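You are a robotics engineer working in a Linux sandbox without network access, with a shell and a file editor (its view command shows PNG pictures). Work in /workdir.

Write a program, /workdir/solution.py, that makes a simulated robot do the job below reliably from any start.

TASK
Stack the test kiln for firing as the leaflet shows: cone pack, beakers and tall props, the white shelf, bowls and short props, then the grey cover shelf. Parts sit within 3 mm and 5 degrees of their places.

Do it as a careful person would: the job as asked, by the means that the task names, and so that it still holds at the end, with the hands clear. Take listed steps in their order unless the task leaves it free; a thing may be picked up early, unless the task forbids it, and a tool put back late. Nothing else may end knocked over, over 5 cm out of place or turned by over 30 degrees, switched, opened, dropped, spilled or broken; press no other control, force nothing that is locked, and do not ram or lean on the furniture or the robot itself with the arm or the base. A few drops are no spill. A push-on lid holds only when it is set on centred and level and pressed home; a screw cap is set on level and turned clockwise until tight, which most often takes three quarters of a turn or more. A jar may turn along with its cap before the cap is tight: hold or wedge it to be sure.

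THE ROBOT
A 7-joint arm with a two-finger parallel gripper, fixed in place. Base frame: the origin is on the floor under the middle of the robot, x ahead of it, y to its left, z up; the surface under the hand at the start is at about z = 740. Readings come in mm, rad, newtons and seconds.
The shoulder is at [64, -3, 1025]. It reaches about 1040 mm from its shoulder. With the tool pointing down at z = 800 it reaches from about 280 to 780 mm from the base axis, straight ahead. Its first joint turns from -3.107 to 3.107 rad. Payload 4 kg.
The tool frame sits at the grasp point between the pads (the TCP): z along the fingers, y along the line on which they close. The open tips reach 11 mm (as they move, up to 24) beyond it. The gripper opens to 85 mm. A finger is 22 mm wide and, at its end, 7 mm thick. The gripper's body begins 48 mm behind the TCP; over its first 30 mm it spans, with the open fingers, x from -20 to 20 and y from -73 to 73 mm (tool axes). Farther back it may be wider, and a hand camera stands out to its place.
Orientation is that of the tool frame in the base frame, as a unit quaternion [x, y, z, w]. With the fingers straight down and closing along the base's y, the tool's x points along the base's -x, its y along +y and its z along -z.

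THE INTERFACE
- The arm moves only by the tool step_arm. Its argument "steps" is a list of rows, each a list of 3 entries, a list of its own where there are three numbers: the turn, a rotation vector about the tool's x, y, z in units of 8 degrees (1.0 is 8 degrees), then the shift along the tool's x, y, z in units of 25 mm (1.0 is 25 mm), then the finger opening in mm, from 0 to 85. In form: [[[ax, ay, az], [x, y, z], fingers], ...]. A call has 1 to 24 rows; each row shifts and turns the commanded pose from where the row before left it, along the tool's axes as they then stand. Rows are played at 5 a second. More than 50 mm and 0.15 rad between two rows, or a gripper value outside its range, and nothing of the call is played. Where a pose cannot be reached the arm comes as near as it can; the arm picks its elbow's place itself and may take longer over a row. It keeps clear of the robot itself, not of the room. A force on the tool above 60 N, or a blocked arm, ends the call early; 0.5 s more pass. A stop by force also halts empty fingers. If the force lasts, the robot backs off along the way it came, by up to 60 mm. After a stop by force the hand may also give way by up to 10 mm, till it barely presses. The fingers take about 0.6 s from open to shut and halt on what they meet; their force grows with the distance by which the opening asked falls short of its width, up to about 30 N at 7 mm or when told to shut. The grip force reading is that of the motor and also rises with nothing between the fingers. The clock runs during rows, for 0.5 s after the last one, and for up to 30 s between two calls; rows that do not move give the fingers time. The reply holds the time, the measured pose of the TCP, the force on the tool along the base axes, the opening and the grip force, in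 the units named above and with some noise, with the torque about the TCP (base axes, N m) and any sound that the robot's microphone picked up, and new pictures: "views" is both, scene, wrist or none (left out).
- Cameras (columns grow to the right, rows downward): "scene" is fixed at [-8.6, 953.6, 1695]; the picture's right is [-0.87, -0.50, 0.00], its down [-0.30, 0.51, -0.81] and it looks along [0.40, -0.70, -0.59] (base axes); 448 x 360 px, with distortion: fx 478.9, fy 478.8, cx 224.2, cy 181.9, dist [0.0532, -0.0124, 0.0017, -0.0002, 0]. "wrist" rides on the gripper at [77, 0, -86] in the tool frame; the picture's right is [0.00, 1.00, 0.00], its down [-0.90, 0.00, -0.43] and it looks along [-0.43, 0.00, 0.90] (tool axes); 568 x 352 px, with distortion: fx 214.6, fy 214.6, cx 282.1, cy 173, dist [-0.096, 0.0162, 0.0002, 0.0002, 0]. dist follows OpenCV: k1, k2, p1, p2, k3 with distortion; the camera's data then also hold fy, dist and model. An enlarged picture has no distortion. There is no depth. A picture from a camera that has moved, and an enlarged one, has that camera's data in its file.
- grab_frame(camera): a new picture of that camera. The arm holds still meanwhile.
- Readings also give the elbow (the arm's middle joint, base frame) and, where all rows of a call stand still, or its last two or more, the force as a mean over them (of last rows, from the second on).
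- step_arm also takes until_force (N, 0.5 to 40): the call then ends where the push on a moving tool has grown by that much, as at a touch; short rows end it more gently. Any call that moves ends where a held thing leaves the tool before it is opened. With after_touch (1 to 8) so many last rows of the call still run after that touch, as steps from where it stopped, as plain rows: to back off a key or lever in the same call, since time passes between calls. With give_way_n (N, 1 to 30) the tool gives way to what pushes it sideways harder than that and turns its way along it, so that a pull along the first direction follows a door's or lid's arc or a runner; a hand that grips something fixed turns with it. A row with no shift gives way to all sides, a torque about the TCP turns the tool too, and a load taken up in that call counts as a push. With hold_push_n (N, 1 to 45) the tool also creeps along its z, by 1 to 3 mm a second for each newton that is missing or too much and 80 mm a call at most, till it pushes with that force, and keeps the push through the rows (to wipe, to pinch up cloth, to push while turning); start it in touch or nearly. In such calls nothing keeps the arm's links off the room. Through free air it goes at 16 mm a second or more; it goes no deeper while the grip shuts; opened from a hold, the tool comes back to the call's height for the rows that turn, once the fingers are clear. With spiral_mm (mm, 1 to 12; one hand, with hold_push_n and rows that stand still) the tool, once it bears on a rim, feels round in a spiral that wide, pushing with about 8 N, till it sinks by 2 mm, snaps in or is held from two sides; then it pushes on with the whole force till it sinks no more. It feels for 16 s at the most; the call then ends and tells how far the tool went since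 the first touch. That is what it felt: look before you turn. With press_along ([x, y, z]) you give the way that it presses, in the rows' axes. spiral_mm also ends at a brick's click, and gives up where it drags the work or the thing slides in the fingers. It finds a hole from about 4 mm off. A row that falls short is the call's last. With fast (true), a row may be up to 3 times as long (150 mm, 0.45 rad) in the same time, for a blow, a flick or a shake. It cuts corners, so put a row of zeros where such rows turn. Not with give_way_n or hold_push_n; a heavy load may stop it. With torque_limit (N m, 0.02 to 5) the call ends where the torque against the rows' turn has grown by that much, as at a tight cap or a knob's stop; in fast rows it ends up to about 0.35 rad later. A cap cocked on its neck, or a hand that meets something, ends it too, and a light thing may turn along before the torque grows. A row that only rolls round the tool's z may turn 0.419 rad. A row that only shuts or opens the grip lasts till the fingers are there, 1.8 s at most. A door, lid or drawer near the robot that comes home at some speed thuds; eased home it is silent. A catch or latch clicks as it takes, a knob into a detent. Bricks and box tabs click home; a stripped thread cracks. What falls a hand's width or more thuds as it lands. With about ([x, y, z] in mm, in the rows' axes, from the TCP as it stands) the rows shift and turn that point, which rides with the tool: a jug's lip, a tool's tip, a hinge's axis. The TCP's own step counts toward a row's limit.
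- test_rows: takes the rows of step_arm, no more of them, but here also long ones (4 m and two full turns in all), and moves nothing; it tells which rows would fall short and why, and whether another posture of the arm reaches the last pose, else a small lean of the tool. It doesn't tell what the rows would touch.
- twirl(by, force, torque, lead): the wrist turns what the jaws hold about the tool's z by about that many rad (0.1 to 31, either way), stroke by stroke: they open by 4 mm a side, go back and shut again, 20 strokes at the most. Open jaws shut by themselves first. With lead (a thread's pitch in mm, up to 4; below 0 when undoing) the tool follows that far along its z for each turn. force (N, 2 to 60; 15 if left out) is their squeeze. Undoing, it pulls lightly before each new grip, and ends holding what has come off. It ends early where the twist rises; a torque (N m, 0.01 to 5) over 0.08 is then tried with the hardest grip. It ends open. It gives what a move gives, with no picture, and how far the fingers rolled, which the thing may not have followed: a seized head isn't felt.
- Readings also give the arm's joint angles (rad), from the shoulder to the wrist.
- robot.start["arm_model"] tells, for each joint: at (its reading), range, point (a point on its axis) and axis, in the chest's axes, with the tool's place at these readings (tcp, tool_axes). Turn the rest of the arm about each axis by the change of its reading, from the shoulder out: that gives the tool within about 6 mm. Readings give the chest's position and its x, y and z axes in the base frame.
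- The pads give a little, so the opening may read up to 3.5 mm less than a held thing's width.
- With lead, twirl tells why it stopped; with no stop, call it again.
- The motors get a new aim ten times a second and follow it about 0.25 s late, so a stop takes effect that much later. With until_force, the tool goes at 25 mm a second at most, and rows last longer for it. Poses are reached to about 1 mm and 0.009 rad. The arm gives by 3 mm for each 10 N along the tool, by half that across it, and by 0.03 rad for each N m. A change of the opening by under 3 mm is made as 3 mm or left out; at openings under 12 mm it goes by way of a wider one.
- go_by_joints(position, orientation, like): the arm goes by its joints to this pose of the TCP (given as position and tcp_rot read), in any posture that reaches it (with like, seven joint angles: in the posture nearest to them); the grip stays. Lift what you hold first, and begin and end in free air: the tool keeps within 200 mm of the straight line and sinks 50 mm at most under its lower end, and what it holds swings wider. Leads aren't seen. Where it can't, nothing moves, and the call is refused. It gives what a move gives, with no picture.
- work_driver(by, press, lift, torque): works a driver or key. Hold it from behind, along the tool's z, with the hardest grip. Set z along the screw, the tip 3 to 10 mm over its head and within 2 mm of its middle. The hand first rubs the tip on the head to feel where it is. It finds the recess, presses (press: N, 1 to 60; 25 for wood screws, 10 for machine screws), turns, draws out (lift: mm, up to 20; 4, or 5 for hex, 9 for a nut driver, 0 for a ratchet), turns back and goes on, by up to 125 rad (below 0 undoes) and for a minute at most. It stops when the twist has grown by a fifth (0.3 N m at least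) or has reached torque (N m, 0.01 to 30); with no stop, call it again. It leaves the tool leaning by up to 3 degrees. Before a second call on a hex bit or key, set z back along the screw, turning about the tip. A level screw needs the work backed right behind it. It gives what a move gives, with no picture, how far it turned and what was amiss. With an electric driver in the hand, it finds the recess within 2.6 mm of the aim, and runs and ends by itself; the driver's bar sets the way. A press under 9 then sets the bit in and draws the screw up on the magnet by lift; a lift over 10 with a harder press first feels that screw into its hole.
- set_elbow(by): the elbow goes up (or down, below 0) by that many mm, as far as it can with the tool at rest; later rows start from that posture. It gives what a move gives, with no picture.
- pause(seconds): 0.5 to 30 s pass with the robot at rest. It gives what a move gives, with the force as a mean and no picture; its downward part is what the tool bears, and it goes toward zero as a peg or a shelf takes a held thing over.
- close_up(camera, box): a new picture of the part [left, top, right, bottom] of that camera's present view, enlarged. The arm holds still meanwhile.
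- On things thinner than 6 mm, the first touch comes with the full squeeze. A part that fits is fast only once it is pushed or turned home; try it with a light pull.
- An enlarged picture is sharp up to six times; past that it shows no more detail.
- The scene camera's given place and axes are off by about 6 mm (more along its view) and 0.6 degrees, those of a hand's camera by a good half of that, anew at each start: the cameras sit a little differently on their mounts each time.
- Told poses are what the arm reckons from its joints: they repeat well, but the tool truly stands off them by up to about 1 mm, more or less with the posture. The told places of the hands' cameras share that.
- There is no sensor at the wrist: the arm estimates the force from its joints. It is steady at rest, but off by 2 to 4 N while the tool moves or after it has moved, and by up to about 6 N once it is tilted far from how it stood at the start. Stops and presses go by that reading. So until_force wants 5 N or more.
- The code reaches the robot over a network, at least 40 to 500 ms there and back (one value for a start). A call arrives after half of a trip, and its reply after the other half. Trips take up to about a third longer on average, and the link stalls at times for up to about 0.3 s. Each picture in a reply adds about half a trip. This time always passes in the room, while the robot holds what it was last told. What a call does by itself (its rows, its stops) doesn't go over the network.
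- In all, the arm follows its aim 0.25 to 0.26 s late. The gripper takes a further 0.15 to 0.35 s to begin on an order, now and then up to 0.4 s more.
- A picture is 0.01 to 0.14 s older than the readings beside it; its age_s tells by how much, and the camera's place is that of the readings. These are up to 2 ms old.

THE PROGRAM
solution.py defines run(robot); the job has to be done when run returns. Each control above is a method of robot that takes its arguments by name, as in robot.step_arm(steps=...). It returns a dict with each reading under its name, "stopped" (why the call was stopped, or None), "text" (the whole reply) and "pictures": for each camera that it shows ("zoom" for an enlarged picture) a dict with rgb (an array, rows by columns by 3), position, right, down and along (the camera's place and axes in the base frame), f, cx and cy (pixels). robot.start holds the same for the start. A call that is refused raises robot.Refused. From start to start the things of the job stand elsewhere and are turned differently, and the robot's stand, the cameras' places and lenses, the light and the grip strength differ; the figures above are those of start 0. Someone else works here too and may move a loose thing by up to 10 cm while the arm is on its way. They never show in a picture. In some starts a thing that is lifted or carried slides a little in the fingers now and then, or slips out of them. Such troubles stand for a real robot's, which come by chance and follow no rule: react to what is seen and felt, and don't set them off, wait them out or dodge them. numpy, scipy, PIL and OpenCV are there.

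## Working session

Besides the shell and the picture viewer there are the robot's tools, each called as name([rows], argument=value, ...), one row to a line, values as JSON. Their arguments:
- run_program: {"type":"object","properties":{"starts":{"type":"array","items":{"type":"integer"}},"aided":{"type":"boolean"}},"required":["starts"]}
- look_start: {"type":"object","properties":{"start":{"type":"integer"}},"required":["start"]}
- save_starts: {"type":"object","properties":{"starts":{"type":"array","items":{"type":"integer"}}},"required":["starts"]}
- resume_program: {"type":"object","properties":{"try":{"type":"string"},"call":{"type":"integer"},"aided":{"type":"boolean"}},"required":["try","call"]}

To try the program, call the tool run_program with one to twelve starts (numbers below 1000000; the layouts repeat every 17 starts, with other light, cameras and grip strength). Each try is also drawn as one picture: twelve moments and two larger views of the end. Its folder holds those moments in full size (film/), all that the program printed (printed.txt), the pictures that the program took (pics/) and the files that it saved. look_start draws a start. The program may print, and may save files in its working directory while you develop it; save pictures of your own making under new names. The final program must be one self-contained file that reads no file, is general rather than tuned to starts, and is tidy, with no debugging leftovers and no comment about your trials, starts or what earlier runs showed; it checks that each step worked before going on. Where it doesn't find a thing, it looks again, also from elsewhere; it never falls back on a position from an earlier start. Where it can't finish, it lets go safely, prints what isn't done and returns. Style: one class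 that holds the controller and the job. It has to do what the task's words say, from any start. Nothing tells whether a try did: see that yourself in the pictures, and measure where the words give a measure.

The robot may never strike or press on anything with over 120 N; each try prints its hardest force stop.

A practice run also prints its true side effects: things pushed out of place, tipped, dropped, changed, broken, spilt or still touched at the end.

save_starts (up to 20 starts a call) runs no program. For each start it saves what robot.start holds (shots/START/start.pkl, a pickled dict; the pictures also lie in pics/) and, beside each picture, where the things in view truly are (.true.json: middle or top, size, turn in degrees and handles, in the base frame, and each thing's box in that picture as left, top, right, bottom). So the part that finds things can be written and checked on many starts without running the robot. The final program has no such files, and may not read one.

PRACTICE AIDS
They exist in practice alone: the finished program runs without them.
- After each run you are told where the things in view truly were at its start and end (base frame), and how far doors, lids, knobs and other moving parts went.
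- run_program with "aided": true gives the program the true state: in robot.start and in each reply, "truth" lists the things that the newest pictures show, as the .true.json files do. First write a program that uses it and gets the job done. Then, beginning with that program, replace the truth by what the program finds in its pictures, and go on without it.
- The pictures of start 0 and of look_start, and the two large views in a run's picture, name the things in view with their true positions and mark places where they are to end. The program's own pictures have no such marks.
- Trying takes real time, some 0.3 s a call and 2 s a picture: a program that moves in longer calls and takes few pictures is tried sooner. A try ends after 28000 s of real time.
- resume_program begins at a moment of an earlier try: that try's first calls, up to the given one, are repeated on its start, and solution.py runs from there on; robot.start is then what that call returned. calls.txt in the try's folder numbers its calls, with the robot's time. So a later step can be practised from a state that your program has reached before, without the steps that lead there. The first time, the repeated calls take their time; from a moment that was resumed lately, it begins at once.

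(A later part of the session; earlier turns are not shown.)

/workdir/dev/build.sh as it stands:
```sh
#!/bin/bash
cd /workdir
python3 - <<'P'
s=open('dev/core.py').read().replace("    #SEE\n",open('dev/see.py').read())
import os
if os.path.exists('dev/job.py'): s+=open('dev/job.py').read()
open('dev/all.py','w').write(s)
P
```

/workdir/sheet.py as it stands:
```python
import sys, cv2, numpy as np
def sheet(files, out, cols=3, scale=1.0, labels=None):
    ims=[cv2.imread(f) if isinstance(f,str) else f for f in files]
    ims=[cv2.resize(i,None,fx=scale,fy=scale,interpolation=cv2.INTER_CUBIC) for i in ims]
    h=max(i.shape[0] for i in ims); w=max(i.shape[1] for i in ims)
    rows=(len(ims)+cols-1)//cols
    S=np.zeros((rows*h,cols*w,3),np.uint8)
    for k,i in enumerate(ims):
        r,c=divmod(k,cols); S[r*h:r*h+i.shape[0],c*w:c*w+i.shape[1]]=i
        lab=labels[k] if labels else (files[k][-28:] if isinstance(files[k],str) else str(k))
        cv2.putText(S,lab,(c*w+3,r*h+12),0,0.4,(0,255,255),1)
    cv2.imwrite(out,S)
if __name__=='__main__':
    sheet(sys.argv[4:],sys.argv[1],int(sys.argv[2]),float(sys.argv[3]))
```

```bash
cd /workdir; cat dev/job.py
```

```text
    # ---- keeping track of the parts ----

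    @staticmethod
    def upright(thing):
        return thing.turn[2, 2] > 0.99

    def span(self, thing):
        """The heights of the thing's lowest and highest points."""
        heights = self.models[thing.kind][:, :3] @ thing.turn[2] + thing.point[2]
        return heights.min() - COLLAR_HEIGHT * (KINDS[thing.kind].shape == "shelf"), heights.max()

    def frame(self, thing, margin):
        """Points round the thing that a close look has to take in."""
        kind = KINDS[thing.kind]
        return np.vstack([self.circle(kind.radius + margin, z, count=8)[0] for z in (-margin / 2, kind.height + margin / 2)]) @ thing.turn.T + thing.point

    def forget(self, thing):
        self.things = [other for other in self.things if other is not thing]

    def update(self, thing, views, reach, loose=False):
        """Measures the thing anew in these pictures; tells whether it is there, or None if they do not show its place."""
        guesses = [thing]
        if KINDS[thing.kind].shape == "pack" and self.upright(thing) and not thing.inspected:
            guesses.append(Record(kind=thing.kind, point=thing.point, turn=thing.turn @ self.spin(np.pi)))
        posts = self.obstacles(thing)
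        if self.likeness(thing, views, posts)[1][0] < 0.2:
            return None
        fit = self.best_fit(guesses, views, posts, reach, loose)
        self.note('update', fit, thing) #DEV
        if fit.likeness < GOOD_FIT:
            return False
        thing.point, thing.turn = fit.point, fit.turn
        return True

    def view_from(self, point, side, height, points=None):
        """A picture of the point from this height over it and this far to its left, or from as much higher as is safe."""
        outward = self.azimuth(point)
        eye = point + height * UP + side * self.heading(outward + np.pi / 2)
        poses = np.array([self.eye_pose(eye + lift * UP, outward, lean * DEG) for lift in range(0, 200, 25) for lean in (14, 28, 0)])
        fine = self.reachable(poses) & (self.clearance(poses, self.moving_shape()) > 25)
        self.travel(poses[fine.argmax() if fine.any() else -3])
        return self.look(points)

    def inspect(self, thing):
        """Measures the thing from two sides, with its height and tilt if it has fallen; tells whether it is there."""
        self.opening = 85.0
        height = 330 if KINDS[thing.kind].shape == "shelf" else 200
        views = [self.view_from(self.middle(thing), side, height, self.frame(thing, 16)) for side in (70, -70)]
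        there = self.update(thing, views, 9, loose=not self.upright(thing))
        thing.inspected = True
        return there is not False

    def review(self, views):
        """Checks the known things against wide pictures and looks for the missing ones in them."""
        for thing in sorted(self.things, key=lambda thing: -thing.point[2]):
            before = thing.point, thing.turn
            there = self.update(thing, views, 6)
            if there is False:
                self.forget(thing)
            elif np.linalg.norm(thing.point - before[0]) < 4.5:
                thing.point, thing.turn = before
            else:
                thing.place, thing.inspected = None, False
        self.find_parts(views)

    def survey(self):
        """Looks over the whole table, and again from other places while parts are missing; tells whether all are found."""
        for spots, height in SURVEYS:
            views = []
            for x, y in spots:
                self.travel(self.eye_pose(self.kiln.point + self.kiln.turn @ (x, y, height), 0.0, 14 * DEG))
                self.opening = 85.0
                views.append(self.look())
            self.review(views)
            if not self.missing():
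                return True
        return False

    def search(self, thing):
        """Looks for a thing that is not where it was."""
        self.forget(thing)
        self.rise(max(0, self.table + 200 - self.pose()[2]), 25)
        self.opening = 85.0
        self.find_parts([self.view_from(thing.point, side, 340) for side in (90, -90)])
        if self.missing():
            self.survey()

    # ---- grips ----

    def grips(self, name, turning):
        """The ways to hold a part, as hand poses in its own frame: from above, or also from the side to turn it over.
        Grips of one family are alike but for the part's symmetry."""
        kind, grips = KINDS[name], []
        leans = np.arange(-180, 180, 7.5) if turning else np.arange(-10, 56, 2.5 if kind.shape == "shelf" else 5)
        for lean in leans * DEG:
            fingers = np.array([np.sin(lean), 0, -np.cos(lean)])
            if kind.shape == "round":
                holds = [(0.62 * kind.height, 4), (0.62 * kind.height, 10)] if turning else [(kind.height - kind.hold, kind.hold)]
                grips += [(height * UP + fingers * depth, yaw, lean, 2 * kind.radius, 16, (lean, depth), (depth < 5) / 2)
                          for height, depth in holds for yaw in np.arange(0, 360, 10) * DEG]
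            elif kind.shape == "pack":
                for yaw, width in zip(np.arange(4) * np.pi / 2, PACK_SIZE[[1, 0, 1, 0]]):
                    grips += [(np.array([ahead * np.sin(lean), 0, 2.5 + 11 * abs(np.sin(lean))]), yaw, lean, width, 16,
                               (lean, yaw, ahead), (width == PACK_SIZE[0]) / 2 + (5 - ahead) / 10) for ahead in (5, -1)]
            elif 0 <= lean < 42 * DEG:
                depth = max(2, 13 - 22 * np.sin(lean))
                sunk = 22 * np.cos(lean) + (depth + 22 * np.sin(lean)) * np.tan(lean)
                inner = 4.7 + min(3, (32.4 - sunk) / 2)
                for side, front in ((0, inner + sunk), (np.pi, -inner)):
                    tips = np.array([front - 11 * np.cos(lean), 0, kind.height - depth - 11 * np.sin(lean)])
                    grips += [(tips, yaw + side, lean, SPOKE_WIDTH, 7, (lean, side), 0) for yaw in THIRDS]
        return [Record(pose=np.array([*self.spin(yaw) @ (tips - self.tip(width) * np.array([np.sin(lean), 0, -np.cos(lean)])), yaw, 0, lean]),
                       width=width, opening=width + play, family=family, cost=cost)
                for tips, yaw, lean, width, play, family, cost in grips]

    def on(self, place, poses):
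        """Hand poses given in the frame of a thing or a place, in the base frame."""
        return self.pose_of(poses[..., :3] @ place.turn.T + place.point, place.turn @ self.turn_of(poses))

    def grip_costs(self, grips, place, thing):
        """How awkward each grip is on the thing when it is at this place; infinite where it cannot be done."""
        poses = self.on(place, np.array([grip.pose for grip in grips]))
        headroom = 30 if KINDS[thing.kind].shape == "shelf" else 60
        possible = ((abs(poses[:, 4]) < 0.45) & (abs(poses[:, 5]) < 1.2)
                    & self.reachable(poses, thing) & self.reachable(self.raised(poses, headroom), thing))
        ground = self.span(place)[0]
        gaps = np.full(len(grips), -1.0)
        for width, opening in {(grip.width, grip.opening) for grip in grips}:
            these = possible & np.array([grip.width == width for grip in grips])
            these[these] = self.lowest(poses[these], self.hand_shape(width)) > ground + 1.2
            if these.any():
                gaps[these] = self.clearance(poses[these], self.hand_shape(opening), thing, max(ground, place.point[2] * self.upright(place)))
        twist = abs(poses[:, 3] - self.azimuth(poses))
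        strain = np.maximum(np.linalg.norm(self.wrist(poses), axis=1) - self.stretch(None)[1] + 20, 0) / 40
        costs = 0.5 * twist**2 + 8 * poses[:, 4] ** 2 + 2 * poses[:, 5] ** 2 + strain + 6 * np.exp(-np.maximum(gaps, 0) / 4)
        return np.where(gaps > 1, costs, np.inf)

    def choose_grip(self, thing, place, origin=None):
        """The best grip to take the thing by, and the grip of its family that it is set down by."""
        origin = origin or thing
        grips = self.grips(thing.kind, min(origin.turn[2, 2], place.turn[2, 2]) < 0.8)
        taking, setting = self.grip_costs(grips, origin, thing), self.grip_costs(grips, place, thing)
        best = {}
        for index in np.argsort(-setting):
            best[grips[index].family] = index
        costs = taking + [setting[best[grip.family]] + grip.cost for grip in grips]
        if np.isinf(costs.min()):
            return None
        grip = grips[costs.argmin()]
        return Record(taking=grip, setting=grips[best[grip.family]], cost=costs.min())

    def spare_spots(self, thing):
        """Spots on the open table with room for the thing, the best first."""
        posts = self.obstacles(thing)
        spots = np.vstack([self.shoulder + reach * self.heading(np.arange(-70, 71, 5) * DEG) for reach in range(400, 660, 50)])
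        spots[:, 2] = self.table
        radius = KINDS[thing.kind].radius
        spots = spots[(spots[:, 0] > self.kiln.point[0] - TABLE_FRONT + 70 + radius) & (abs(spots[:, 1] - self.kiln.point[1]) < 560)]
        room = (np.linalg.norm(spots[:, None, :2] - posts[:, :2], axis=-1) - posts[:, 3]).min(1) - radius
        merit = np.minimum(room, 70 if self.upright(thing) else 130) - 0.03 * np.linalg.norm(spots - thing.point, axis=1)
        spots = self.peaks(np.where(room > 15, merit, -np.inf), spots, -np.inf, 90, 5)
        if KINDS[thing.kind].shape == "shelf":
            empty = [np.array(rest[:3]) for rest in self.rests if all(
                np.linalg.norm((other.point - rest[:3])[:2]) > radius + KINDS[other.kind].radius for other in self.things if other is not thing)]
            spots = empty + [spot + COLLAR_HEIGHT * UP for spot in spots]
        return spots

    def spare_place(self, thing, place):
        """Where and how to set the thing down so that it gets nearer to being put in its place: standing if that can
        be done, else lying so that it can be stood up next."""
        yaws = np.arange(0, 360, 30) * DEG if KINDS[thing.kind].shape != "round" else [0.0]
        spots = self.spare_spots(thing)
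        for lying in (False, True)[:1 + (thing.turn[2, 2] < 0.8)]:
            for spot in spots:
                standing = [Record(kind=thing.kind, point=spot, turn=self.spin(yaw)) for yaw in yaws]
                steps = [(step, [place]) for step in standing]
                if lying:
                    steps = [(self.resting(thing.kind, spot, *posture), standing[::3]) for posture in self.postures(thing.kind, True)[:24:3]]
                options = []
                for step, goals in steps:
                    there = self.choose_grip(thing, step)
                    onward = [self.choose_grip(thing, goal, step) for goal in goals if there]
                    options += [(there.cost + plan.cost, step) for plan in onward if plan]
                    if there and not lying and not any(onward):
                        options.append((there.cost + 20, step))
                if options:
                    return min(options, key=lambda option: option[0])[1]
        return None

    def gets_boxed_in(self, thing):
        """Whether the stack, by the time the part is due, would leave the hand too little room at it."""
        top = max(place.point[2] for place in self.places if place.kind == thing.kind) + 55
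        grips = self.grips(thing.kind, False)
        now = self.grip_costs(grips, thing, thing).min()
        self.rests.append((*self.kiln.point[:2], top, KINDS["white shelf"].radius))
        later = self.grip_costs(grips, thing, thing).min()
        self.rests.pop()
        return later > now + 1.2

    # ---- moving one part ----

    def approach(self, thing, place):
        """Brings the open hand just over the thing and aims it by a close look; gives the grips to use, or None."""
        for _ in range(3):
            plan = self.choose_grip(thing, place)
            if plan is None:
                return None
            grip = plan.taking
            aim = self.on(thing, grip.pose)
            height = self.span(thing)[1] + 9 - self.lowest(aim[None], self.hand_shape(grip.opening))[0]
            self.opening = min(self.opening, grip.opening)
            if not self.travel(self.raised(aim, height)):
                return None
            self.fingers(grip.opening)
            if self.update(thing, [self.look(self.frame(thing, 10))], 6) is False:
                self.search(thing)
                return None
            if self.near(self.on(thing, grip.pose), aim, 6, 0.12) and np.isfinite(self.grip_costs([grip], thing, thing)[0]):
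                plan.height = height
                return plan
        return None

    def take(self, thing, plan):
        """Grips the thing and lifts it off; tells whether it is in the hand."""
        grip = plan.taking
        if self.descend(self.on(thing, grip.pose), plan.height - 3):
            self.fingers(0.0)
            self.note('shut', thing) #DEV
            if abs(self.reading["width"] - grip.width + 1) < 4:
                turn = self.measured_turn()
                point = turn.T @ (thing.point - self.reading["position"])
                self.held = Record(thing=thing, width=self.reading["width"], turn=self.turn_of(grip.pose).T, point=point)
                self.held.point[1] = 0.0
                if KINDS[thing.kind].shape == "shelf" and abs(thing.point[2] - self.table - REST_HEIGHT) < 4 and len(self.rests) < 2:
                    self.rests.append((*thing.point, REST_RADIUS))
                thing.place = None
                self.rise(20, 8)
                return True
            self.fingers(grip.opening)
        self.rise(plan.height + 10)
        self.search(thing)
        return False

    def in_hand(self):
        turn = self.measured_turn()
        return Record(kind=self.held.thing.kind, point=self.reading["position"] + turn @ self.held.point, turn=turn @ self.held.turn)

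    def measure_held(self):
        """Looks at how the part sits in the fingers, in which it may have slid or swung."""
        thing, tcp, turn = self.in_hand(), np.array(self.reading["position"]), self.measured_turn()
        view, posts = self.look(np.vstack([self.frame(thing, 8), self.frame(thing, 8) - 18 * UP])), self.obstacles(self.held.thing)
        ahead, across, _ = turn.T
        level = np.cross(across, UP)
        freedom = np.array([[*8 * UP, 0, 0, 0], [*1.0 * level, 0, 0, 0], [*0.3 * across, 0, 0, 0],
                            [0, 0, 0, *0.04 * across], [0, 0, 0, *0.01 * level], [0, 0, 0, *0.01 * UP]])
        slides = np.arange(-26, 5, 1.5)
        fits = []
        for swing in (0, -1.5, 1.5, -3, 3, -5, 5, -8, 8):
            swung = self.shifted(thing, swing * freedom[3], tcp)
            slide = slides[self.likeness(swung, [view], posts, slides[:, None] * UP, 1.5)[0].argmax()]
            fit = self.refine(thing, [view], posts, freedom, tcp, np.array([slide / 8, 0, 0, swing, 0, 0]))
            fit.likeness = self.likeness(fit, [view], posts, slack=0.8)[0][0] - 0.005 * abs(swing)
            fits.append(fit)
        fit = max(fits, key=lambda fit: fit.likeness)
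        self.note('held', fit, thing) #DEV
        if fit.likeness > 0.5:
            self.held.point, self.held.turn = turn.T @ (fit.point - tcp), turn.T @ fit.turn

    def set_down(self, place, plan):
        """Sets the held part down at the place and lets go; tells whether it got there."""
        thing = self.held.thing
        wanted = self.turn_of(self.on(place, plan.setting.pose)) @ self.turn_of(plan.taking.pose).T

        def goal():
            turn = wanted @ self.held.turn.T
            return self.pose_of(place.point - 0.3 * UP - turn @ self.held.point, turn)

        if not self.travel(self.raised(goal(), 30)):
            return False
        for attempt in range(3):
            self.measure_held()
            self.descend(goal(), 12)
            self.note('down', self.in_hand(), place) #DEV
            if not self.holds():
                return False
            if self.pose()[2] < goal()[2] + 2.5 or attempt == 2:
                break
            self.rise(goal()[2] + 30 - self.pose()[2])
        self.fingers(plan.setting.opening)
        self.held = None
        thing.point, thing.turn = place.point, wanted
        self.rise(self.span(thing)[1] + 22 - self.lowest(self.pose()[None], self.hand_shape(self.opening))[0], 12)
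        return True

    def let_go(self):
        """Puts what the hand still holds back where it came from, or else straight down."""
        if self.holds():
            thing = self.held.thing
            turn = thing.turn @ self.held.turn.T
            goal = self.pose_of(thing.point - turn @ self.held.point, turn)
            if not self.travel(self.raised(goal, 30)):
                goal = self.raised(self.pose(), self.table - self.span(self.in_hand())[0])
            self.descend(goal, min(12, self.pose()[2] - goal[2]))
        self.fingers(min(self.held.width + 14, 85))
        self.forget(self.held.thing)
        self.held = None
        self.rise(max(60, self.table + 200 - self.pose()[2]), 20)

    def offset(self, thing, place):
        """How far the thing is from the place, as a share of what is allowed."""
        shape, swing = KINDS[thing.kind].shape, place.turn.T @ thing.turn
        period = {"round": 1e-9, "pack": 2 * np.pi, "shelf": 120 * DEG}[shape]
        yaw = (np.arctan2(swing[1, 0], swing[0, 0]) + period / 2) % period - period / 2
        tilt = np.arccos(np.clip(swing[2, 2], -1, 1))
        return max(np.linalg.norm(thing.point - place.point) / 3, np.hypot(yaw, tilt) / (5 * DEG))

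    def carry(self, thing, place):
        """Moves the thing to the place, and sees afterward where it is."""
        self.note('carry', thing, place) #DEV
        plan = self.approach(thing, place)
        if plan is None or not self.take(thing, plan):
            return
        if not self.set_down(place, plan):
            self.let_go()
            self.survey()
            return
        thing.inspected = self.upright(thing) and thing.inspected and not KINDS[thing.kind].shape == "pack"
        if self.update(thing, [self.look(self.frame(thing, 12))], 9) is False:
            self.forget(thing)
            self.survey()

    # ---- the job ----

    def lay_out(self):
        """The places of all parts, in the order in which they are filled."""
        shelf = KINDS["tall prop"].height
        upper = shelf + KINDS["white shelf"].height
        polar = ([(0, 0, 0)] + [(BEAKER_CIRCLE, a, 0) for a in BEAKER_PLACES.values()] + [(COLLAR_CIRCLE, a, 0) for a in THIRDS]
                 + [(0, 0, shelf)] + [(BOWL_CIRCLE, a + 60 * DEG, upper) for a in THIRDS] + [(COLLAR_CIRCLE, a, upper) for a in THIRDS]
                 + [(0, 0, upper + KINDS["short prop"].height)])
        for name, (radius, bearing, z) in zip(PARTS, polar):
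            point = self.kiln.point + self.kiln.turn @ (radius * self.heading(np.float64(bearing)) + z * UP)
            turn = self.kiln.turn @ self.spin(-np.pi / 2 * (name == "cone pack"))
            self.places.append(Record(kind=name, point=point, turn=turn, tries=0))

    def open_places(self):
        """The places still to be filled. A part counts as placed when it is well within the tolerance, or just
        within it after several tries."""
        for place in self.places:
            for thing in self.things:
                if thing.kind == place.kind and thing.place is None and self.offset(thing, place) < (0.65 if place.tries < 3 else 0.9):
                    thing.place = place
        return [place for place in self.places if not any(thing.place is place for thing in self.things)]

    def target(self, place):
        """The place as it is aimed at: what stands on the white shelf goes by where that shelf has come to lie."""
        shelf = next(thing for thing in self.things if thing.kind == "white shelf")
        if shelf.place is None or place.point[2] < shelf.point[2] + 5:
            return place
        yaw = np.arctan2(*(shelf.place.turn.T @ shelf.turn)[1::-1, 0])
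        moved = shelf.point + self.spin((yaw + 60 * DEG) % (120 * DEG) - 60 * DEG) @ (place.point - shelf.place.point)
        share = 0.5 if place.kind == "bowl" else 1.0
        return Record(kind=place.kind, point=place.point + share * (moved - place.point) * [1, 1, 0], turn=place.turn)

    def check_stack(self):
        """Looks closely at the stack; tells whether all that was placed and can be seen is still in its place."""
        placed = [thing for thing in self.things if thing.place]
        top = max(self.span(thing)[1] for thing in placed)
        centre = np.array([*self.kiln.point[:2], top])
        points = np.vstack([self.circle(110, z, centre, 12)[0] for z in (0, -70)])
        self.opening = 85.0
        views = [self.view_from(centre, side, 220, points) for side in (80, -80)]
        sound = True
        for thing in placed:
            if self.update(thing, views, 6) is False:
                self.forget(thing)
                sound = False
            elif self.offset(thing, thing.place) > 0.9:
                thing.place, sound = None, False
        return sound

    def in_the_way(self, place):
        """The highest part on the kiln that has to come off before this place can be filled, if any."""
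        on_kiln = [thing for thing in self.things if np.linalg.norm((self.middle(thing) - self.kiln.point)[:2]) < KILN_RADIUS]
        blocking = [thing for thing in on_kiln if (thing.point[2] > place.point[2] + 30 if thing.place else thing.kind != place.kind)]
        return max(blocking, key=lambda thing: self.span(thing)[1], default=None)

    def next_move(self, place):
        """The part to move next and where to, for this place to be filled."""
        loose = [thing for thing in self.things if thing.place is None]
        thing = self.in_the_way(place) or next(
            (thing for thing in loose if thing.kind != place.kind and KINDS[thing.kind].shape == "round"
             and self.upright(thing) and self.gets_boxed_in(thing) and self.spare_place(thing, place)), None)
        if thing is not None:
            return thing, None
        stack = np.linalg.norm([(thing.point - self.kiln.point)[:2] for thing in loose], axis=1)
        return min((pair for pair in zip(loose, stack) if pair[0].kind == place.kind), key=lambda pair: pair[1])[0], self.target(place)

    def stack(self):
        """Fills the places in their order; gives the reason if it cannot go on."""
        if not self.measure_kiln():
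            return "the kiln was not found"
        self.lay_out()
        for _ in range(45):
            if self.missing() and not self.survey():
                return "not found: " + ", ".join(self.missing())
            waiting = self.open_places()
            if (not waiting or KINDS[waiting[0].kind].shape == "shelf") and not self.check_stack():
                continue
            if not waiting:
                return None
            place = waiting[0]
            thing, goal = self.next_move(place)
            doubtful = not self.upright(thing) or KINDS[thing.kind].shape == "pack"
            if doubtful and not thing.inspected and not self.inspect(thing):
                self.search(thing)
                continue
            if goal is None or thing.turn[2, 2] < 0.8 or self.choose_grip(thing, goal) is None:
                goal = self.spare_place(thing, next(place for place in self.places if place.kind == thing.kind))
                if goal is None:
                    return f"the hand finds no way to take the {thing.kind}"
            else:
                place.tries += 1
            self.carry(thing, goal)
        return "too many tries"

    def run(self):
        try:
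            self.unfold()
            trouble = self.stack()
            self.opening = 85.0
            self.unfold()
        except self.robot.Refused as refusal:
            trouble = f"a move was refused ({refusal})"
            if self.held:
                self.let_go()
        if trouble:
            undone = [place.kind for place in self.open_places()] if self.places else PARTS
            print(f"Not finished: {trouble}. Not in place: {', '.join(undone)}.")
        else:
            print("The kiln is stacked.")


def run(robot):
    KilnStacker(robot).run()
```

```bash
cd /workdir; cat dev/spy.py; cat dev/off.py; cat dev/lv.py
```

```text
import pickle, time, builtins, traceback
LOG=open('log.txt','w')
def log(*a): builtins.print(*a,file=LOG,flush=True)
NAMES={'tall kiln prop':'tall prop','short kiln prop':'short prop','white kiln shelf':'white shelf','grey cover shelf':'grey shelf','small pink bowl':'bowl'}
np.set_printoptions(precision=1,suppress=True,linewidth=200)
class Spy:
    def __init__(s,robot): s.r=robot; s.start=robot.start; s.Refused=robot.Refused; s.truth=[]; s.n=0
    def __getattr__(s,name):
        def f(**kw):
            r=getattr(s.r,name)(**kw); s.n+=1
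            if r.get('truth') is not None and r.get('pictures'): s.truth=r['truth']
            extra=[l for l in r['text'].split('\n') if not l.startswith(('time_s','position','tcp_rot','wrist_','width','gripper_f','joint','elbow','chest','pictures','mean force','stops so far','stopped in'))]
            if name!='close_up' and (r.get('stopped') or extra): log('   CALL',s.n,name,r.get('time_s'),(r.get('stopped') or '')[:90],extra,r.get('position'),r.get('joint angles'),r.get('width'),r.get('wrist_force'))
            return r
        return f
class Dev(KilnStacker):
    views=[]
    def look(s,points=None):
        v=KilnStacker.look(s,points); import sys
        d=Record(**{k:x for k,x in vars(v).items() if k not in('tone','clear','hue','saturation')}); d.rgb=d.rgb.astype(np.uint8); d.truth=s.robot.truth; d.n=s.robot.n
        f=sys._getframe(1); f=f.f_back if f.f_code.co_name=='view_from' else f; f=f.f_back if f.f_code.co_name=='<listcomp>' else f
        d.tag=f.f_code.co_name; d.things=[Record(kind=t.kind,point=t.point,turn=t.turn,placed=t.place is not None) for t in s.things]; d.held=s.held and Record(kind=s.held.thing.kind,point=s.held.point,turn=s.held.turn,width=s.held.width); d.rests=list(s.rests)
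        s.views.append(d); return v
    def true(s,fit):
        c=[t for t in s.robot.truth if NAMES.get(t['name'],t['name'])==fit.kind]
        if not c: return ''
        m=s.middle(fit)+UP*{'white shelf':0,'grey shelf':-3.5}.get(fit.kind,0); t=min(c,key=lambda t:np.linalg.norm(np.array(t['centre'])-m))
        return f"| fit-true {m-t['centre']} tilt {t['tilt']} yaw {t['yaw']}"
    def note(s,what,a,b=None):
        tilt=lambda t:np.degrees(np.arccos(np.clip(t.turn[2,2],-1,1))); yaw=lambda t:np.degrees(np.arctan2(t.turn[1,0],t.turn[0,0]) if abs(t.turn[2,2])>.8 else np.arctan2(t.turn[1,2],t.turn[0,2]))
        n=s.robot.n; r=s.reading
        if what=='carry': log(f'{n} t={r["time_s"]} CARRY {a.kind} {a.point} tilt {tilt(a):.0f} yaw {yaw(a):.0f} -> {b.point} tilt {tilt(b):.0f}')
        elif what=='admit': log(f'  {n} admit {b} {a.kind} {a.point} tilt {tilt(a):.0f} yaw {yaw(a):.0f} like {a.likeness:.2f}/{a.seen:.1f}')
        elif what=='shut': log(f'  {n} shut w={r["width"]} hand {np.degrees(s.pose()[3:])} F={r["wrist_force"]}')
        elif what=='down': log(f'  {n} down off {a.point-b.point} F={r["wrist_force"]} hand {np.degrees(s.pose()[3:])} J3={r["joint angles"][2]}')
        else: log(f'  {n} {what} {s.views[-1].tag} {a.kind} like {a.likeness:.2f} moved {a.point-b.point} turned {np.degrees(Rotation.from_matrix(a.turn@b.turn.T).as_rotvec())}',s.true(a))
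def run(robot):
    a=Dev(Spy(robot)); t=time.time()
    try: a.run()
    except Exception: log(traceback.format_exc()); raise
    finally:
        pickle.dump(dict(views=a.views,mount=a.mount,kiln=a.kiln,cast=a.cast,start={k:v for k,v in robot.start.items()}),open('log.pkl','wb')); log('real',round(time.time()-t),'cpu',round(time.process_time()),'kiln',a.kiln and a.kiln.point)
import sys,glob,pickle,time
sys.path.insert(0,'/workdir'); sys.path.insert(0,'/workdir/dev')
from sheet import sheet
exec(open('/workdir/dev/all.py').read())
np.set_printoptions(precision=2,suppress=True,linewidth=200)
NAMES={'tall kiln prop':'tall prop','short kiln prop':'short prop','white kiln shelf':'white shelf','grey cover shelf':'grey shelf','small pink bowl':'bowl'}
RUNS=['006','007']+['012_start%d/'%k for k in (1,2,3,7,13,16)]
def load(run):
    L=pickle.load(open(glob.glob(f'/workdir/runs/{run}'+('' if run.endswith('/') else '*/')+'log.pkl')[0],'rb'))
    a=KilnStacker(Record(start=L['start'])); a.mount=L['mount']; a.kiln=L['kiln']; a.table=a.kiln.point[2]-60
    v=fl(L['views'][0]); P=np.vstack([a.circle(r,-60,a.kiln.point)[0] for r in (170,200,230)])[None]; px=a.project(v,P); ok=a.sample(a.unhidden(v),px)[0]>.9
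    a.cast=np.median(a.chroma(a.sample(v.rgb,px)[0][ok]),0)
    return a,L['views']
def fl(v):
    w=Record(**vars(v)); w.rgb=v.rgb.astype(np.float32); return w
def truth(a,v):
    out=[]
    for t in v.truth:
        n=NAMES.get(t['name'],t['name'])
        if n in KINDS: out.append(Record(kind=n,point=np.array([*t['centre'][:2],t['foot_top_z'][0]+7*('shelf' in n)]),turn=a.spin((t['yaw']+90*('shelf' in n))*DEG),tilt=t['tilt'],done=False))
    return out

def draw(a,v,things,scale=1.5,col=(0,255,0),im=None):
    if im is None: im=cv2.resize(v.rgb[...,::-1].astype(np.uint8),None,fx=scale,fy=scale,interpolation=cv2.INTER_CUBIC)
    for t in things:
        e=a.contour(t,v,a.obstacles(getattr(t,'orig',t))); px=a.project(v,e.points); c=a.sample(a.unhidden(v),px[None])[0]
        for p,w,k in zip(px,e.weight,c):
            if w>0 and k>.5: cv2.circle(im,tuple(np.rint(((p+.5)*scale-.5)*8).astype(int)),6,col,-1,cv2.LINE_AA,3)
    return im
import pickle,sys,cv2,numpy as np
sys.path.insert(0,'/workdir'); from sheet import sheet
def load(run):
    import glob
    return pickle.load(open(glob.glob(f'/workdir/runs/{run}*/log.pkl')[0],'rb'))
def show(views,out='/workdir/v/a.png',cols=3,scale=1.0):
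    sheet([v.rgb[...,::-1].astype(np.uint8).copy() for v in views],out,cols,scale,[f'{v.n} {v.tag}' for v in views])
if __name__=='__main__':
    L=load(sys.argv[1]); import re
    V=[v for v in L['views'] if re.search(sys.argv[2],f'{v.n} {v.tag}')]
    show(V,cols=int(sys.argv[3]) if len(sys.argv)>3 else 3,scale=float(sys.argv[4]) if len(sys.argv)>4 else 1); print(len(V))
```

```bash
cd /workdir; dev/build.sh; cat dev/all.py dev/spy.py > solution.py; python3 -c "import ast;ast.parse(open('solution.py').read())"
```

```text
(no output)
```

run_program(starts=[0,1], aided=true)

```text
start 0: the program ran to its end; ended at 1043 s after 662 calls; force stops 0; side effects: none; picture: runs/014_start0/film.png
truly, at the start (base frame, mm): tall kiln prop middle [477.0, 63.0, 777.0], turned -116.0 degrees; tall kiln prop middle [389.0, 96.0, 777.0], turned 32.0 degrees; tall kiln prop middle [556.0, 294.0, 777.0], turned 29.0 degrees; short kiln prop middle [460.0, -246.0, 765.0], turned 52.0 degrees; short kiln prop middle [565.0, -323.0, 765.0], turned 157.0 degrees; short kiln prop middle [795.0, -144.0, 765.0], turned -11.0 degrees; white kiln shelf middle [761.0, 224.0, 774.0], turned -95.0 degrees; grey cover shelf middle [765.0, -345.0, 771.0], turned -90.0 degrees; blue beaker middle [380.0, 188.0, 769.0], turned -5.0 degrees; small pink bowl middle [534.0, -239.0, 756.0], turned 86.0 degrees; green beaker middle [436.0, -103.0, 769.0], turned 58.0 degrees; small pink bowl middle [417.0, -435.0, 756.0], turned 83.0 degrees; yellow beaker middle [618.0, 171.0, 769.0], turned 167.0 degrees; small pink bowl middle [535.0, -467.0, 756.0], turned -162.0 degrees; cone pack middle [381.0, -277.0, 763.0], turned 100.0 degrees
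truly, at the end (base frame, mm): tall kiln prop middle [603.0, -13.0, 837.0], turned 13.0 degrees; short kiln prop middle [603.0, -14.0, 908.0], turned -175.0 degrees; white kiln shelf middle [641.0, -80.0, 878.0], turned -90.0 degrees; grey cover shelf middle [641.0, -80.0, 934.0], turned -90.0 degrees; blue beaker middle [576.0, -80.0, 829.0], turned -55.0 degrees; small pink bowl middle [675.0, -20.0, 899.0], turned 65.0 degrees; small pink bowl middle [675.0, -139.0, 899.0], turned 134.0 degrees; yellow beaker middle [672.0, -24.0, 829.0], turned 121.0 degrees; small pink bowl middle [572.0, -80.0, 899.0], turned -141.0 degrees; cone pack middle [642.0, -80.0, 823.0], turned -90.0 degrees
The kiln is stacked.

start 1: the program ran to its end; ended at 428 s after 238 calls; force stops 0; side effects: none; picture: runs/014_start1/film.png
truly, at the start (base frame, mm): tall kiln prop middle [844.0, 91.0, 777.0], turned 141.0 degrees; tall kiln prop middle [473.0, 334.0, 777.0], turned -158.0 degrees; tall kiln prop middle [601.0, 428.0, 777.0], turned 78.0 degrees; short kiln prop middle [496.0, -208.0, 765.0], turned -71.0 degrees; short kiln prop middle [652.0, -382.0, 765.0], turned -148.0 degrees; short kiln prop middle [438.0, 18.0, 765.0], turned -92.0 degrees; white kiln shelf middle [740.0, 281.0, 774.0], turned -79.0 degrees; grey cover shelf middle [763.0, -194.0, 771.0], turned -88.0 degrees; blue beaker middle [577.0, 275.0, 769.0], turned 113.0 degrees; small pink bowl middle [625.0, -134.0, 756.0], turned -98.0 degrees; green beaker middle [485.0, 123.0, 769.0], turned -20.0 degrees; small pink bowl middle [541.0, -146.0, 756.0], turned 3.0 degrees; yellow beaker middle [461.0, 408.0, 769.0], turned 109.0 degrees; small pink bowl middle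 [574.0, -349.0, 756.0], turned 83.0 degrees; cone pack middle [495.0, -263.0, 763.0], turned 19.0 degrees
truly, at the end (base frame, mm): tall kiln prop middle [602.0, 137.0, 837.0], turned -173.0 degrees; tall kiln prop middle [603.0, 5.0, 837.0], turned 28.0 degrees; short kiln prop middle [603.0, 137.0, 908.0], turned -28.0 degrees; white kiln shelf middle [641.0, 71.0, 878.0], turned -90.0 degrees; grey cover shelf middle [641.0, 71.0, 934.0], turned -90.0 degrees; blue beaker middle [576.0, 70.0, 829.0], turned 92.0 degrees; small pink bowl middle [675.0, 130.0, 899.0], turned -61.0 degrees; small pink bowl middle [572.0, 70.0, 899.0], turned 2.0 degrees; yellow beaker middle [673.0, 125.0, 829.0], turned 69.0 degrees; cone pack middle [640.0, 70.0, 823.0], turned -90.0 degrees
The kiln is stacked.
```

```bash
cd /workdir; cat runs/014_start1/log.txt | cut -c1-220
```

```text
  30 admit True white shelf [739.7 283.2 769.9] tilt 0 yaw 11 like 0.96/4.1
  30 admit True grey shelf [ 764.2 -191.   769.9] tilt 0 yaw 2 like 0.96/3.9
  30 admit False grey shelf [614.3 233.9 767.6] tilt 6 yaw 99 like 0.42/3.3
  30 admit False grey shelf [ 805.3 -405.6  897.6] tilt 2 yaw 98 like 0.22/0.4
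  30 admit False grey shelf [803.7 190.2 899.4] tilt 1 yaw 48 like 0.45/2.1
  30 admit False grey shelf [655.4 262.3 899.9] tilt 1 yaw 57 like 0.39/2.9
  30 admit True cone pack [ 496.1 -261.6  739.9] tilt 0 yaw 19 like 0.87/2.9
  30 admit True blue beaker [577.6 277.3 739.9] tilt 0 yaw 0 like 0.97/3.0
  30 admit True yellow beaker [460.8 409.7 739.9] tilt 0 yaw 0 like 0.94/2.2
  30 admit True green beaker [485.9 124.9 739.9] tilt 0 yaw 0 like 0.94/3.0
  30 admit True tall prop [844.4  94.  739.9] tilt 0 yaw 0 like 0.98/3.0
  30 admit True short prop [ 654.  -379.4  739.9] tilt 0 yaw 0 like 0.98/3.0
  30 admit True tall prop [600.4 430.4 739.9] tilt 0 yaw 0 like 0.98/3.0
  30 admit True short prop [438.9  19.4 739.9] tilt 0 yaw 0 like 0.98/3.0
  30 admit True tall prop [472.2 336.  739.9] tilt 0 yaw 0 like 0.97/2.8
  30 admit True short prop [ 497.5 -206.4  739.9] tilt 0 yaw 0 like 0.96/3.0
  30 admit True bowl [ 576.  -346.1  739.9] tilt 0 yaw 0 like 0.91/3.0
  30 admit False bowl [ 576.  -346.   739.9] tilt 0 yaw 0 like 0.96/2.2
  30 admit True bowl [ 542.5 -143.4  739.9] tilt 0 yaw 0 like 0.95/3.0
  30 admit True bowl [ 626.3 -131.3  739.9] tilt 0 yaw 0 like 0.98/3.0
  34 update inspect cone pack like 0.82 moved [-0.4 -0.1  0. ] turned [0.  0.  0.2] | fit-true [ 0.7  1.3 -0.1] tilt 0 yaw 19.0
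34 t=62.8 CARRY cone pack [ 495.7 -261.7  739.9] tilt 0 yaw 19 -> [640.1  71.6 799.9] tilt 0
  37 update approach cone pack like 0.81 moved [-0.3 -0.2  0. ] turned [ 0.   0.  -0.1] | fit-true [ 0.3  1.1 -0.1] tilt 0 yaw 19.0
  39 shut w=20.0 hand [19.3 -0.1 25.1] F=[1.5, 1.0, 1.4]
  42 held measure_held cone pack like 0.83 moved [0.5 1.7 0.9] turned [0.4 0.1 0.2] | fit-true [0.5 0.9 1.3] tilt 0 yaw -90.0
  45 down off [ 0.  -0.3  1.2] F=[-0.8, -1.0, 6.9] hand [-90.    0.4  25.4] J3=1.004
  48 update carry cone pack like 0.83 moved [0.1 0.1 0. ] turned [ 0.  -0.  -0.1] | fit-true [ 0.3  1.7 -0.1] tilt 0 yaw -90.0
48 t=89.4 CARRY blue beaker [577.6 277.3 739.9] tilt 0 yaw 0 -> [576.1  71.5 799.9] tilt 0
   CALL 49 set_elbow 92.5  ['out of reach, approached as far as the arm can: row 1'] [640.1, 79.0, 890.6] [0.522, 0.902, 0.387, 1.087, 0.134, 1.306, -1.871] 35.6 [-1.7, 1.1, 1.1]
  52 update approach blue beaker like 0.93 moved [-0.3 -0.9  0. ] turned [0. 0. 0.] | fit-true [ 0.3  1.4 -0.1] tilt 0 yaw 113.0
  54 shut w=44.8 hand [30.1  0.1  0.1] F=[0.9, -0.3, 4.1]
  57 held measure_held blue beaker like 0.91 moved [-0.5  0.7 -0.1] turned [ 0.1  0.4 -0. ] | fit-true [ 0.5  1.2 -0.2] tilt 0 yaw 92.0
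  58 down off [-0.5 -0.4 -0.3] F=[0.9, -1.0, 2.5] hand [10.  -0.   0.1] J3=-0.298
  61 update carry blue beaker like 0.92 moved [-0.2 -0.6  0. ] turned [0. 0. 0.] | fit-true [-0.   0.9 -0.1] tilt 0 yaw 92.0
61 t=115.3 CARRY yellow beaker [460.8 409.7 739.9] tilt 0 yaw 0 -> [672.  127.1 799.9] tilt 0
  64 update approach yellow beaker like 0.95 moved [ 0.3 -0.9  0. ] turned [0. 0. 0.] | fit-true [ 0.1  0.8 -0.1] tilt 0 yaw 109.0
  66 shut w=45.2 hand [60.1  0.   0.4] F=[0.5, -0.9, 2.2]
  69 held measure_held yellow beaker like 0.86 moved [-0.8  0.5 -0.4] turned [-0.   0.9 -0. ] | fit-true [-0.1  1.2 -0.1] tilt 1 yaw 69.0
  70 down off [ 0.4 -0.7 -0.2] F=[-0.2, -1.4, 2.2] hand [20.5 -0.5  0.8] J3=-0.36
  73 update carry yellow beaker like 0.92 moved [ 0.6 -0.6  0. ] turned [0. 0. 0.] | fit-true [-0.4  1.6 -0.1] tilt 0 yaw 69.0
73 t=138.2 CARRY green beaker [485.9 124.9 739.9] tilt 0 yaw 0 -> [672.3  16.3 799.9] tilt 0
  76 update approach green beaker like 0.93 moved [-0.5 -0.8  0. ] turned [0. 0. 0.] | fit-true [ 0.4  1.2 -0.1] tilt 0 yaw -20.0
  78 shut w=44.8 hand [-9.8 -0.2  5.3] F=[1.0, -0.4, 2.0]
  81 held measure_held green beaker like 0.86 moved [-0.1  0.9  0.2] turned [-0.   0.6  0. ] | fit-true [ 0.3  1.2 -0.7] tilt 1 yaw -20.0
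  82 down off [0.5 0.5 0. ] F=[0.9, -0.3, 0.1] hand [-10.2   0.4   5.8] J3=-0.218
  85 update carry green beaker like 0.87 moved [0.7 0.1 0. ] turned [0. 0. 0.] | fit-true [-0.   1.4 -0.1] tilt 0 yaw -20.0
85 t=159.4 CARRY tall prop [844.4  94.  739.9] tilt 0 yaw 0 -> [716.1  71.8 799.9] tilt 0
  88 update approach tall prop like 0.87 moved [-0.2 -1.3  0. ] turned [0. 0. 0.] | fit-true [ 0.2  1.7 -0.1] tilt 0 yaw 141.0
  90 shut w=26.0 hand [ 9.9 -0.1 14.9] F=[0.6, 1.2, 1.7]
  93 held measure_held tall prop like 0.74 moved [-0.3  0.7 -0.2] turned [-0.3  0.1  0.2] | fit-true [-0.3  1.1 -0.5] tilt 1 yaw 132.0
  94 down off [ 0.2  0.4 -0.2] F=[0.0, -0.2, 2.4] hand [-0.1  0.5 15.1] J3=-0.236
  97 update carry tall prop like 0.87 moved [0.5 0.1 0. ] turned [0. 0. 0.] | fit-true [-0.3  1.  -0.1] tilt 0 yaw 132.0
97 t=179.8 CARRY tall prop [472.2 336.  739.9] tilt 0 yaw 0 -> [602.  137.3 799.9] tilt 0
  100 update approach tall prop like 0.95 moved [ 0.5 -1.6  0. ] turned [0. 0. 0.] | fit-true [-0.3  0.3 -0.1] tilt 0 yaw -158.0
  102 shut w=26.0 hand [40.2 -0.1  0.1] F=[1.7, 0.7, 1.0]
  105 held measure_held tall prop like 0.86 moved [ -0.2   1.5 -16. ] turned [ 0.9  0.5 -0. ] | fit-true [-0.6  1.5 -0.7] tilt 1 yaw -173.0
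  106 down off [-0.6  0.1 -0.4] F=[-0.7, -1.0, 3.0] hand [20.1 -0.5  0.3] J3=-0.335
  109 update carry tall prop like 0.91 moved [-0.6  0.2  0. ] turned [0. 0. 0.] | fit-true [-0.6  0.6 -0.1] tilt 0 yaw -173.0
109 t=200.5 CARRY tall prop [600.4 430.4 739.9] tilt 0 yaw 0 -> [602.3   5.7 799.9] tilt 0
  112 update approach tall prop like 0.95 moved [ 0.1 -1.2  0. ] turned [0. 0. 0.] | fit-true [-0.5  1.2 -0.1] tilt 0 yaw 78.0
  114 shut w=24.8 hand [40.2 -0.1  0.2] F=[-0.9, 0.4, 1.3]
  117 held measure_held tall prop like 0.83 moved [-0.6  0.8 -0. ] turned [ 0.1  0.4 -0. ] | fit-true [-0.4  1.3  0.2] tilt 1 yaw 27.0
  118 down off [-0.1  0.8 -0. ] F=[-0.7, 0.5, 1.6] hand [-9.6  0.3  0.4] J3=-0.264
  121 update carry tall prop like 0.87 moved [0.2 0.2 0. ] turned [0. 0. 0.] | fit-true [-0.5  1.  -0.1] tilt 0 yaw 28.0
  125 update check_stack cone pack like 0.67 moved [-0.5 -0.3  0. ] turned [-0.   0.   0.1] | fit-true [-0.2  1.5 -0.1] tilt 0 yaw -90.0
  125 update check_stack blue beaker like 0.87 moved [-0.   0.3  0. ] turned [0. 0. 0.] | fit-true [-0.1  1.2 -0.1] tilt 0 yaw 92.0
  125 update check_stack yellow beaker like 0.96 moved [-0.3  0.2  0. ] turned [0. 0. 0.] | fit-true [-0.7  1.8 -0.1] tilt 0 yaw 69.0
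  125 update check_stack green beaker like 0.86 moved [-0.1  0.3  0. ] turned [0. 0. 0.] | fit-true [-0.1  1.7 -0.1] tilt 0 yaw -20.0
  125 update check_stack tall prop like 0.92 moved [-0.2  0.5  0. ] turned [0. 0. 0.] | fit-true [-0.5  1.4 -0.1] tilt 0 yaw 132.0
  125 update check_stack tall prop like 0.90 moved [ 0.2 -0.1  0. ] turned [0. 0. 0.] | fit-true [-0.2  0.9 -0.1] tilt 0 yaw 28.0
  125 update check_stack tall prop like 0.93 moved [-0.1  0.5  0. ] turned [0. 0. 0.] | fit-true [-0.7  1.1 -0.1] tilt 0 yaw -173.0
125 t=228.2 CARRY white shelf [739.7 283.2 769.9] tilt 0 yaw 11 -> [640.1  71.6 873.9] tilt 0
  128 update approach white shelf like 0.91 moved [ 0.3 -0.3  0. ] turned [0.  0.  0.6] | fit-true [-0.   2.   0.4] tilt 0 yaw -79.0
  130 shut w=16.0 hand [11.9 -0.1 10. ] F=[0.3, -0.5, 1.4]
  133 held measure_held white shelf like 0.82 moved [-0.3  0.7 -0.9] turned [ 0.2 -0.7 -0.5] | fit-true [-0.1  0.9 -1.3] tilt 0 yaw -90.0
  134 down off [ 0.4  0.1 -0.6] F=[1.1, -1.4, -2.8] hand [ 0.6 -0.2  9.8] J3=-0.274
  137 update carry white shelf like 0.87 moved [0.7 0.5 0. ] turned [0.  0.  0.5] | fit-true [-0.1  1.1  0.4] tilt 0 yaw -90.0
137 t=249.5 CARRY bowl [ 626.3 -131.3  739.9] tilt 0 yaw 0 -> [674.4 131.5 882.9] tilt 0
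  140 update approach bowl like 0.86 moved [-1.  -1.5  0. ] turned [0. 0. 0.] | fit-true [ 0.3  1.2 -0.1] tilt 0 yaw -98.0
  142 shut w=45.2 hand [-39.6   0.1  -5.4] F=[0.0, 1.4, 2.0]
  145 held measure_held bowl like 0.78 moved [-0.6  0.9 -1.7] turned [ 0.6  0.8 -0.1] | fit-true [-1.3  1.1 -1. ] tilt 1 yaw -61.0
  146 down off [-0.2 -0.6 -0. ] F=[2.7, -0.3, 0.5] hand [ 0.5 -0.4 -4.4] J3=-0.237
  149 update carry bowl like 0.88 moved [ 1.4 -0.2  0. ] turned [0. 0. 0.] | fit-true [ 0.8  1.4 -0.1] tilt 0 yaw -61.0
149 t=271.8 CARRY bowl [ 542.5 -143.4  739.9] tilt 0 yaw 0 -> [571.9  71.4 882.9] tilt 0
  152 update approach bowl like 0.86 moved [-1.3 -1.4  0. ] turned [0. 0. 0.] | fit-true [ 0.3  1.2 -0.1] tilt 0 yaw 3.0
  154 shut w=44.0 hand [-0.4  0.2 -5. ] F=[-0.1, 0.2, 0.1]
  157 held measure_held bowl like 0.78 moved [-1.2  0.6 -0.9] turned [-0.   0.4 -0.1] | fit-true [-0.4  0.8 -1. ] tilt 0 yaw 4.0
  158 down off [-0.2 -0.7 -0.6] F=[-0.1, 0.2, 1.8] hand [ 0.  -0.1 -4.5] J3=-0.293
  161 update carry bowl like 0.89 moved [ 0.6 -0.3  0. ] turned [0. 0. 0.] | fit-true [ 0.5  1.1 -0.1] tilt 0 yaw 2.0
161 t=293.4 CARRY bowl [ 576.  -346.1  739.9] tilt 0 yaw 0 -> [675.2  12.7 882.9] tilt 0
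  164 update approach bowl like 0.86 moved [-0.9 -1.8  0. ] turned [0. 0. 0.] | fit-true [ 1.1  1.1 -0.1] tilt 0 yaw 83.0
  166 shut w=44.4 hand [-29.9   0.1   0.2] F=[-1.3, 0.0, 2.3]
  169 held measure_held bowl like 0.76 moved [-0.6  0.8 -0.4] turned [-0.1  1.   0. ] | fit-true [-0.3  1.1 -0.4] tilt 1 yaw 123.0
  170 down off [-0.1  0.8 -0.6] F=[-1.1, 0.4, -0.4] hand [10.3 -0.1  0.9] J3=-0.264
  173 update carry bowl like 0.88 moved [0.5 0.8 0. ] turned [0. 0. 0.] | fit-true [ 0.7  1.5 -0.1] tilt 0 yaw 122.0
173 t=316.4 CARRY short prop [438.9  19.4 739.9] tilt 0 yaw 0 -> [716.9  73.  882.9] tilt 0
  176 update approach short prop like 0.93 moved [-0.8 -0.5  0. ] turned [0. 0. 0.] | fit-true [ 0.1  0.9 -0.1] tilt 0 yaw -92.0
  179 shut w=24.8 hand [-20.   -0.   -0.2] F=[-0.3, 0.6, 0.0]
  182 held measure_held short prop like 0.90 moved [0.5 0.8 0.1] turned [ 0.1 -0.   0. ] | fit-true [ 0.1  1.3 -0.1] tilt 0 yaw -62.0
  183 down off [ 0.2 -0.6  0.2] F=[0.2, -0.1, 1.9] hand [ 9.9 -0.   0.1] J3=-0.241
  186 update carry short prop like 0.86 moved [ 0.5 -0.5  0. ] turned [0. 0. 0.] | fit-true [ 0.3  1.5 -0.1] tilt 0 yaw -62.0
186 t=339.4 CARRY short prop [ 497.5 -206.4  739.9] tilt 0 yaw 0 -> [602.1 137.5 882.9] tilt 0
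  189 update approach short prop like 0.94 moved [-1. -0.  0.] turned [0. 0. 0.] | fit-true [ 0.5  1.6 -0.1] tilt 0 yaw -71.0
  191 shut w=24.8 hand [-30.   -0.1   0. ] F=[0.9, 1.0, 2.2]
  194 held measure_held short prop like 0.88 moved [0.6 0.8 0.4] turned [-0.1 -0.3 -0. ] | fit-true [-0.3  1.5 -0.2] tilt 1 yaw -28.0
  195 down off [-0.1  0.5  0.1] F=[2.1, 0.0, 0.3] hand [10.2 -0.1 -0.2] J3=-0.34
  198 update carry short prop like 0.86 moved [0.5 0.3 0. ] turned [0. 0. 0.] | fit-true [-0.4  0.8 -0.1] tilt 0 yaw -28.0
198 t=362.7 CARRY short prop [ 654.  -379.4  739.9] tilt 0 yaw 0 -> [603.6   5.9 882.9] tilt 0
  201 update approach short prop like 0.92 moved [-0.9 -0.7  0. ] turned [0. 0. 0.] | fit-true [ 1.1  1.9 -0.1] tilt 0 yaw -148.0
  203 shut w=25.2 hand [0.2 0.1 4.8] F=[-0.4, -0.3, 2.2]
  206 held measure_held short prop like 0.84 moved [10.3  0.3 -0.1] turned [  0.1 -12.5   0.1] | fit-true [ 4.5  1.  -0.4] tilt 1 yaw -147.0
  209 down off [ 1.4 -0.   4. ] F=[1.3, 0.6, 17.0] hand [ 0.1  0.  -7.1] J3=-0.309
  211 held measure_held short prop like 0.85 moved [-10.1   0.6   1.7] turned [ 0.  11.8 -0.1] | fit-true [ 0.   1.3 -0.3] tilt 12 yaw -146.0
  212 down off [-0.2  0.1 -0.6] F=[-0.2, 0.7, 2.2] hand [-0.  -0.3  4.2] J3=-0.311
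  215 update carry short prop like 0.86 moved [-0.1  0.2  0. ] turned [0. 0. 0.] | fit-true [ 0.5  1.1 -0.1] tilt 0 yaw -146.0
  219 update check_stack white shelf like 0.87 moved [-0.3  0.3  0. ] turned [-0.  -0.  -0.1] | fit-true [-0.4  1.5  0.4] tilt 0 yaw -90.0
  219 update check_stack short prop like 0.96 moved [0.2 0.  0. ] turned [0. 0. 0.] | fit-true [ 0.7  1.1 -0.1] tilt 0 yaw -146.0
  219 update check_stack short prop like 0.96 moved [-0.3  0.4  0. ] turned [0. 0. 0.] | fit-true [ 0.1  1.9 -0.1] tilt 0 yaw -63.0
  219 update check_stack short prop like 0.96 moved [-0.2  0.5  0. ] turned [0. 0. 0.] | fit-true [-0.6  1.3 -0.1] tilt 0 yaw -28.0
  219 update check_stack bowl like 0.94 moved [-0.3  0.5  0. ] turned [0. 0. 0.] | fit-true [ 0.5  2.  -0.1] tilt 0 yaw 122.0
  219 update check_stack bowl like 0.92 moved [0.1 0.4 0. ] turned [0. 0. 0.] | fit-true [ 0.6  1.5 -0.1] tilt 0 yaw 2.0
  219 update check_stack bowl like 0.91 moved [-0.6  0.3  0. ] turned [0. 0. 0.] | fit-true [ 0.2  1.6 -0.1] tilt 0 yaw -61.0
219 t=397.6 CARRY grey shelf [ 764.2 -191.   769.9] tilt 0 yaw 2 -> [640.6  72.5 932.9] tilt 0
  222 update approach grey shelf like 0.86 moved [-0.7 -1.3  0. ] turned [ 0.   0.  -0.5] | fit-true [ 0.6  1.7 -0.1] tilt 0 yaw -88.0
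  224 shut w=16.0 hand [ 1.8 -0.2  9.9] F=[1.8, -0.3, 0.0]
  227 held measure_held grey shelf like 0.62 moved [-0.1  1.  -1.2] turned [ 0.5 -0.1 -0.5] | fit-true [ 0.1  1.4 -1.3] tilt 0 yaw -90.0
  229 down off [-0.4  0.1 -0.8] F=[0.5, 0.8, -2.7] hand [ 0.6 -0.7  9.9] J3=-0.271
  232 update carry grey shelf like 0.76 moved [-0.2  0.3  0. ] turned [0.  0.  0.9] | fit-true [-0.6  1.8 -0.1] tilt 0 yaw -90.0
  236 update check_stack grey shelf like 0.90 moved [-0.3  0.1  0. ] turned [-0.  -0.  -0.5] | fit-true [-0.9  1.9 -0.1] tilt 0 yaw -90.0
real 356 cpu 16 kiln [640.1  71.6 799.9]
```

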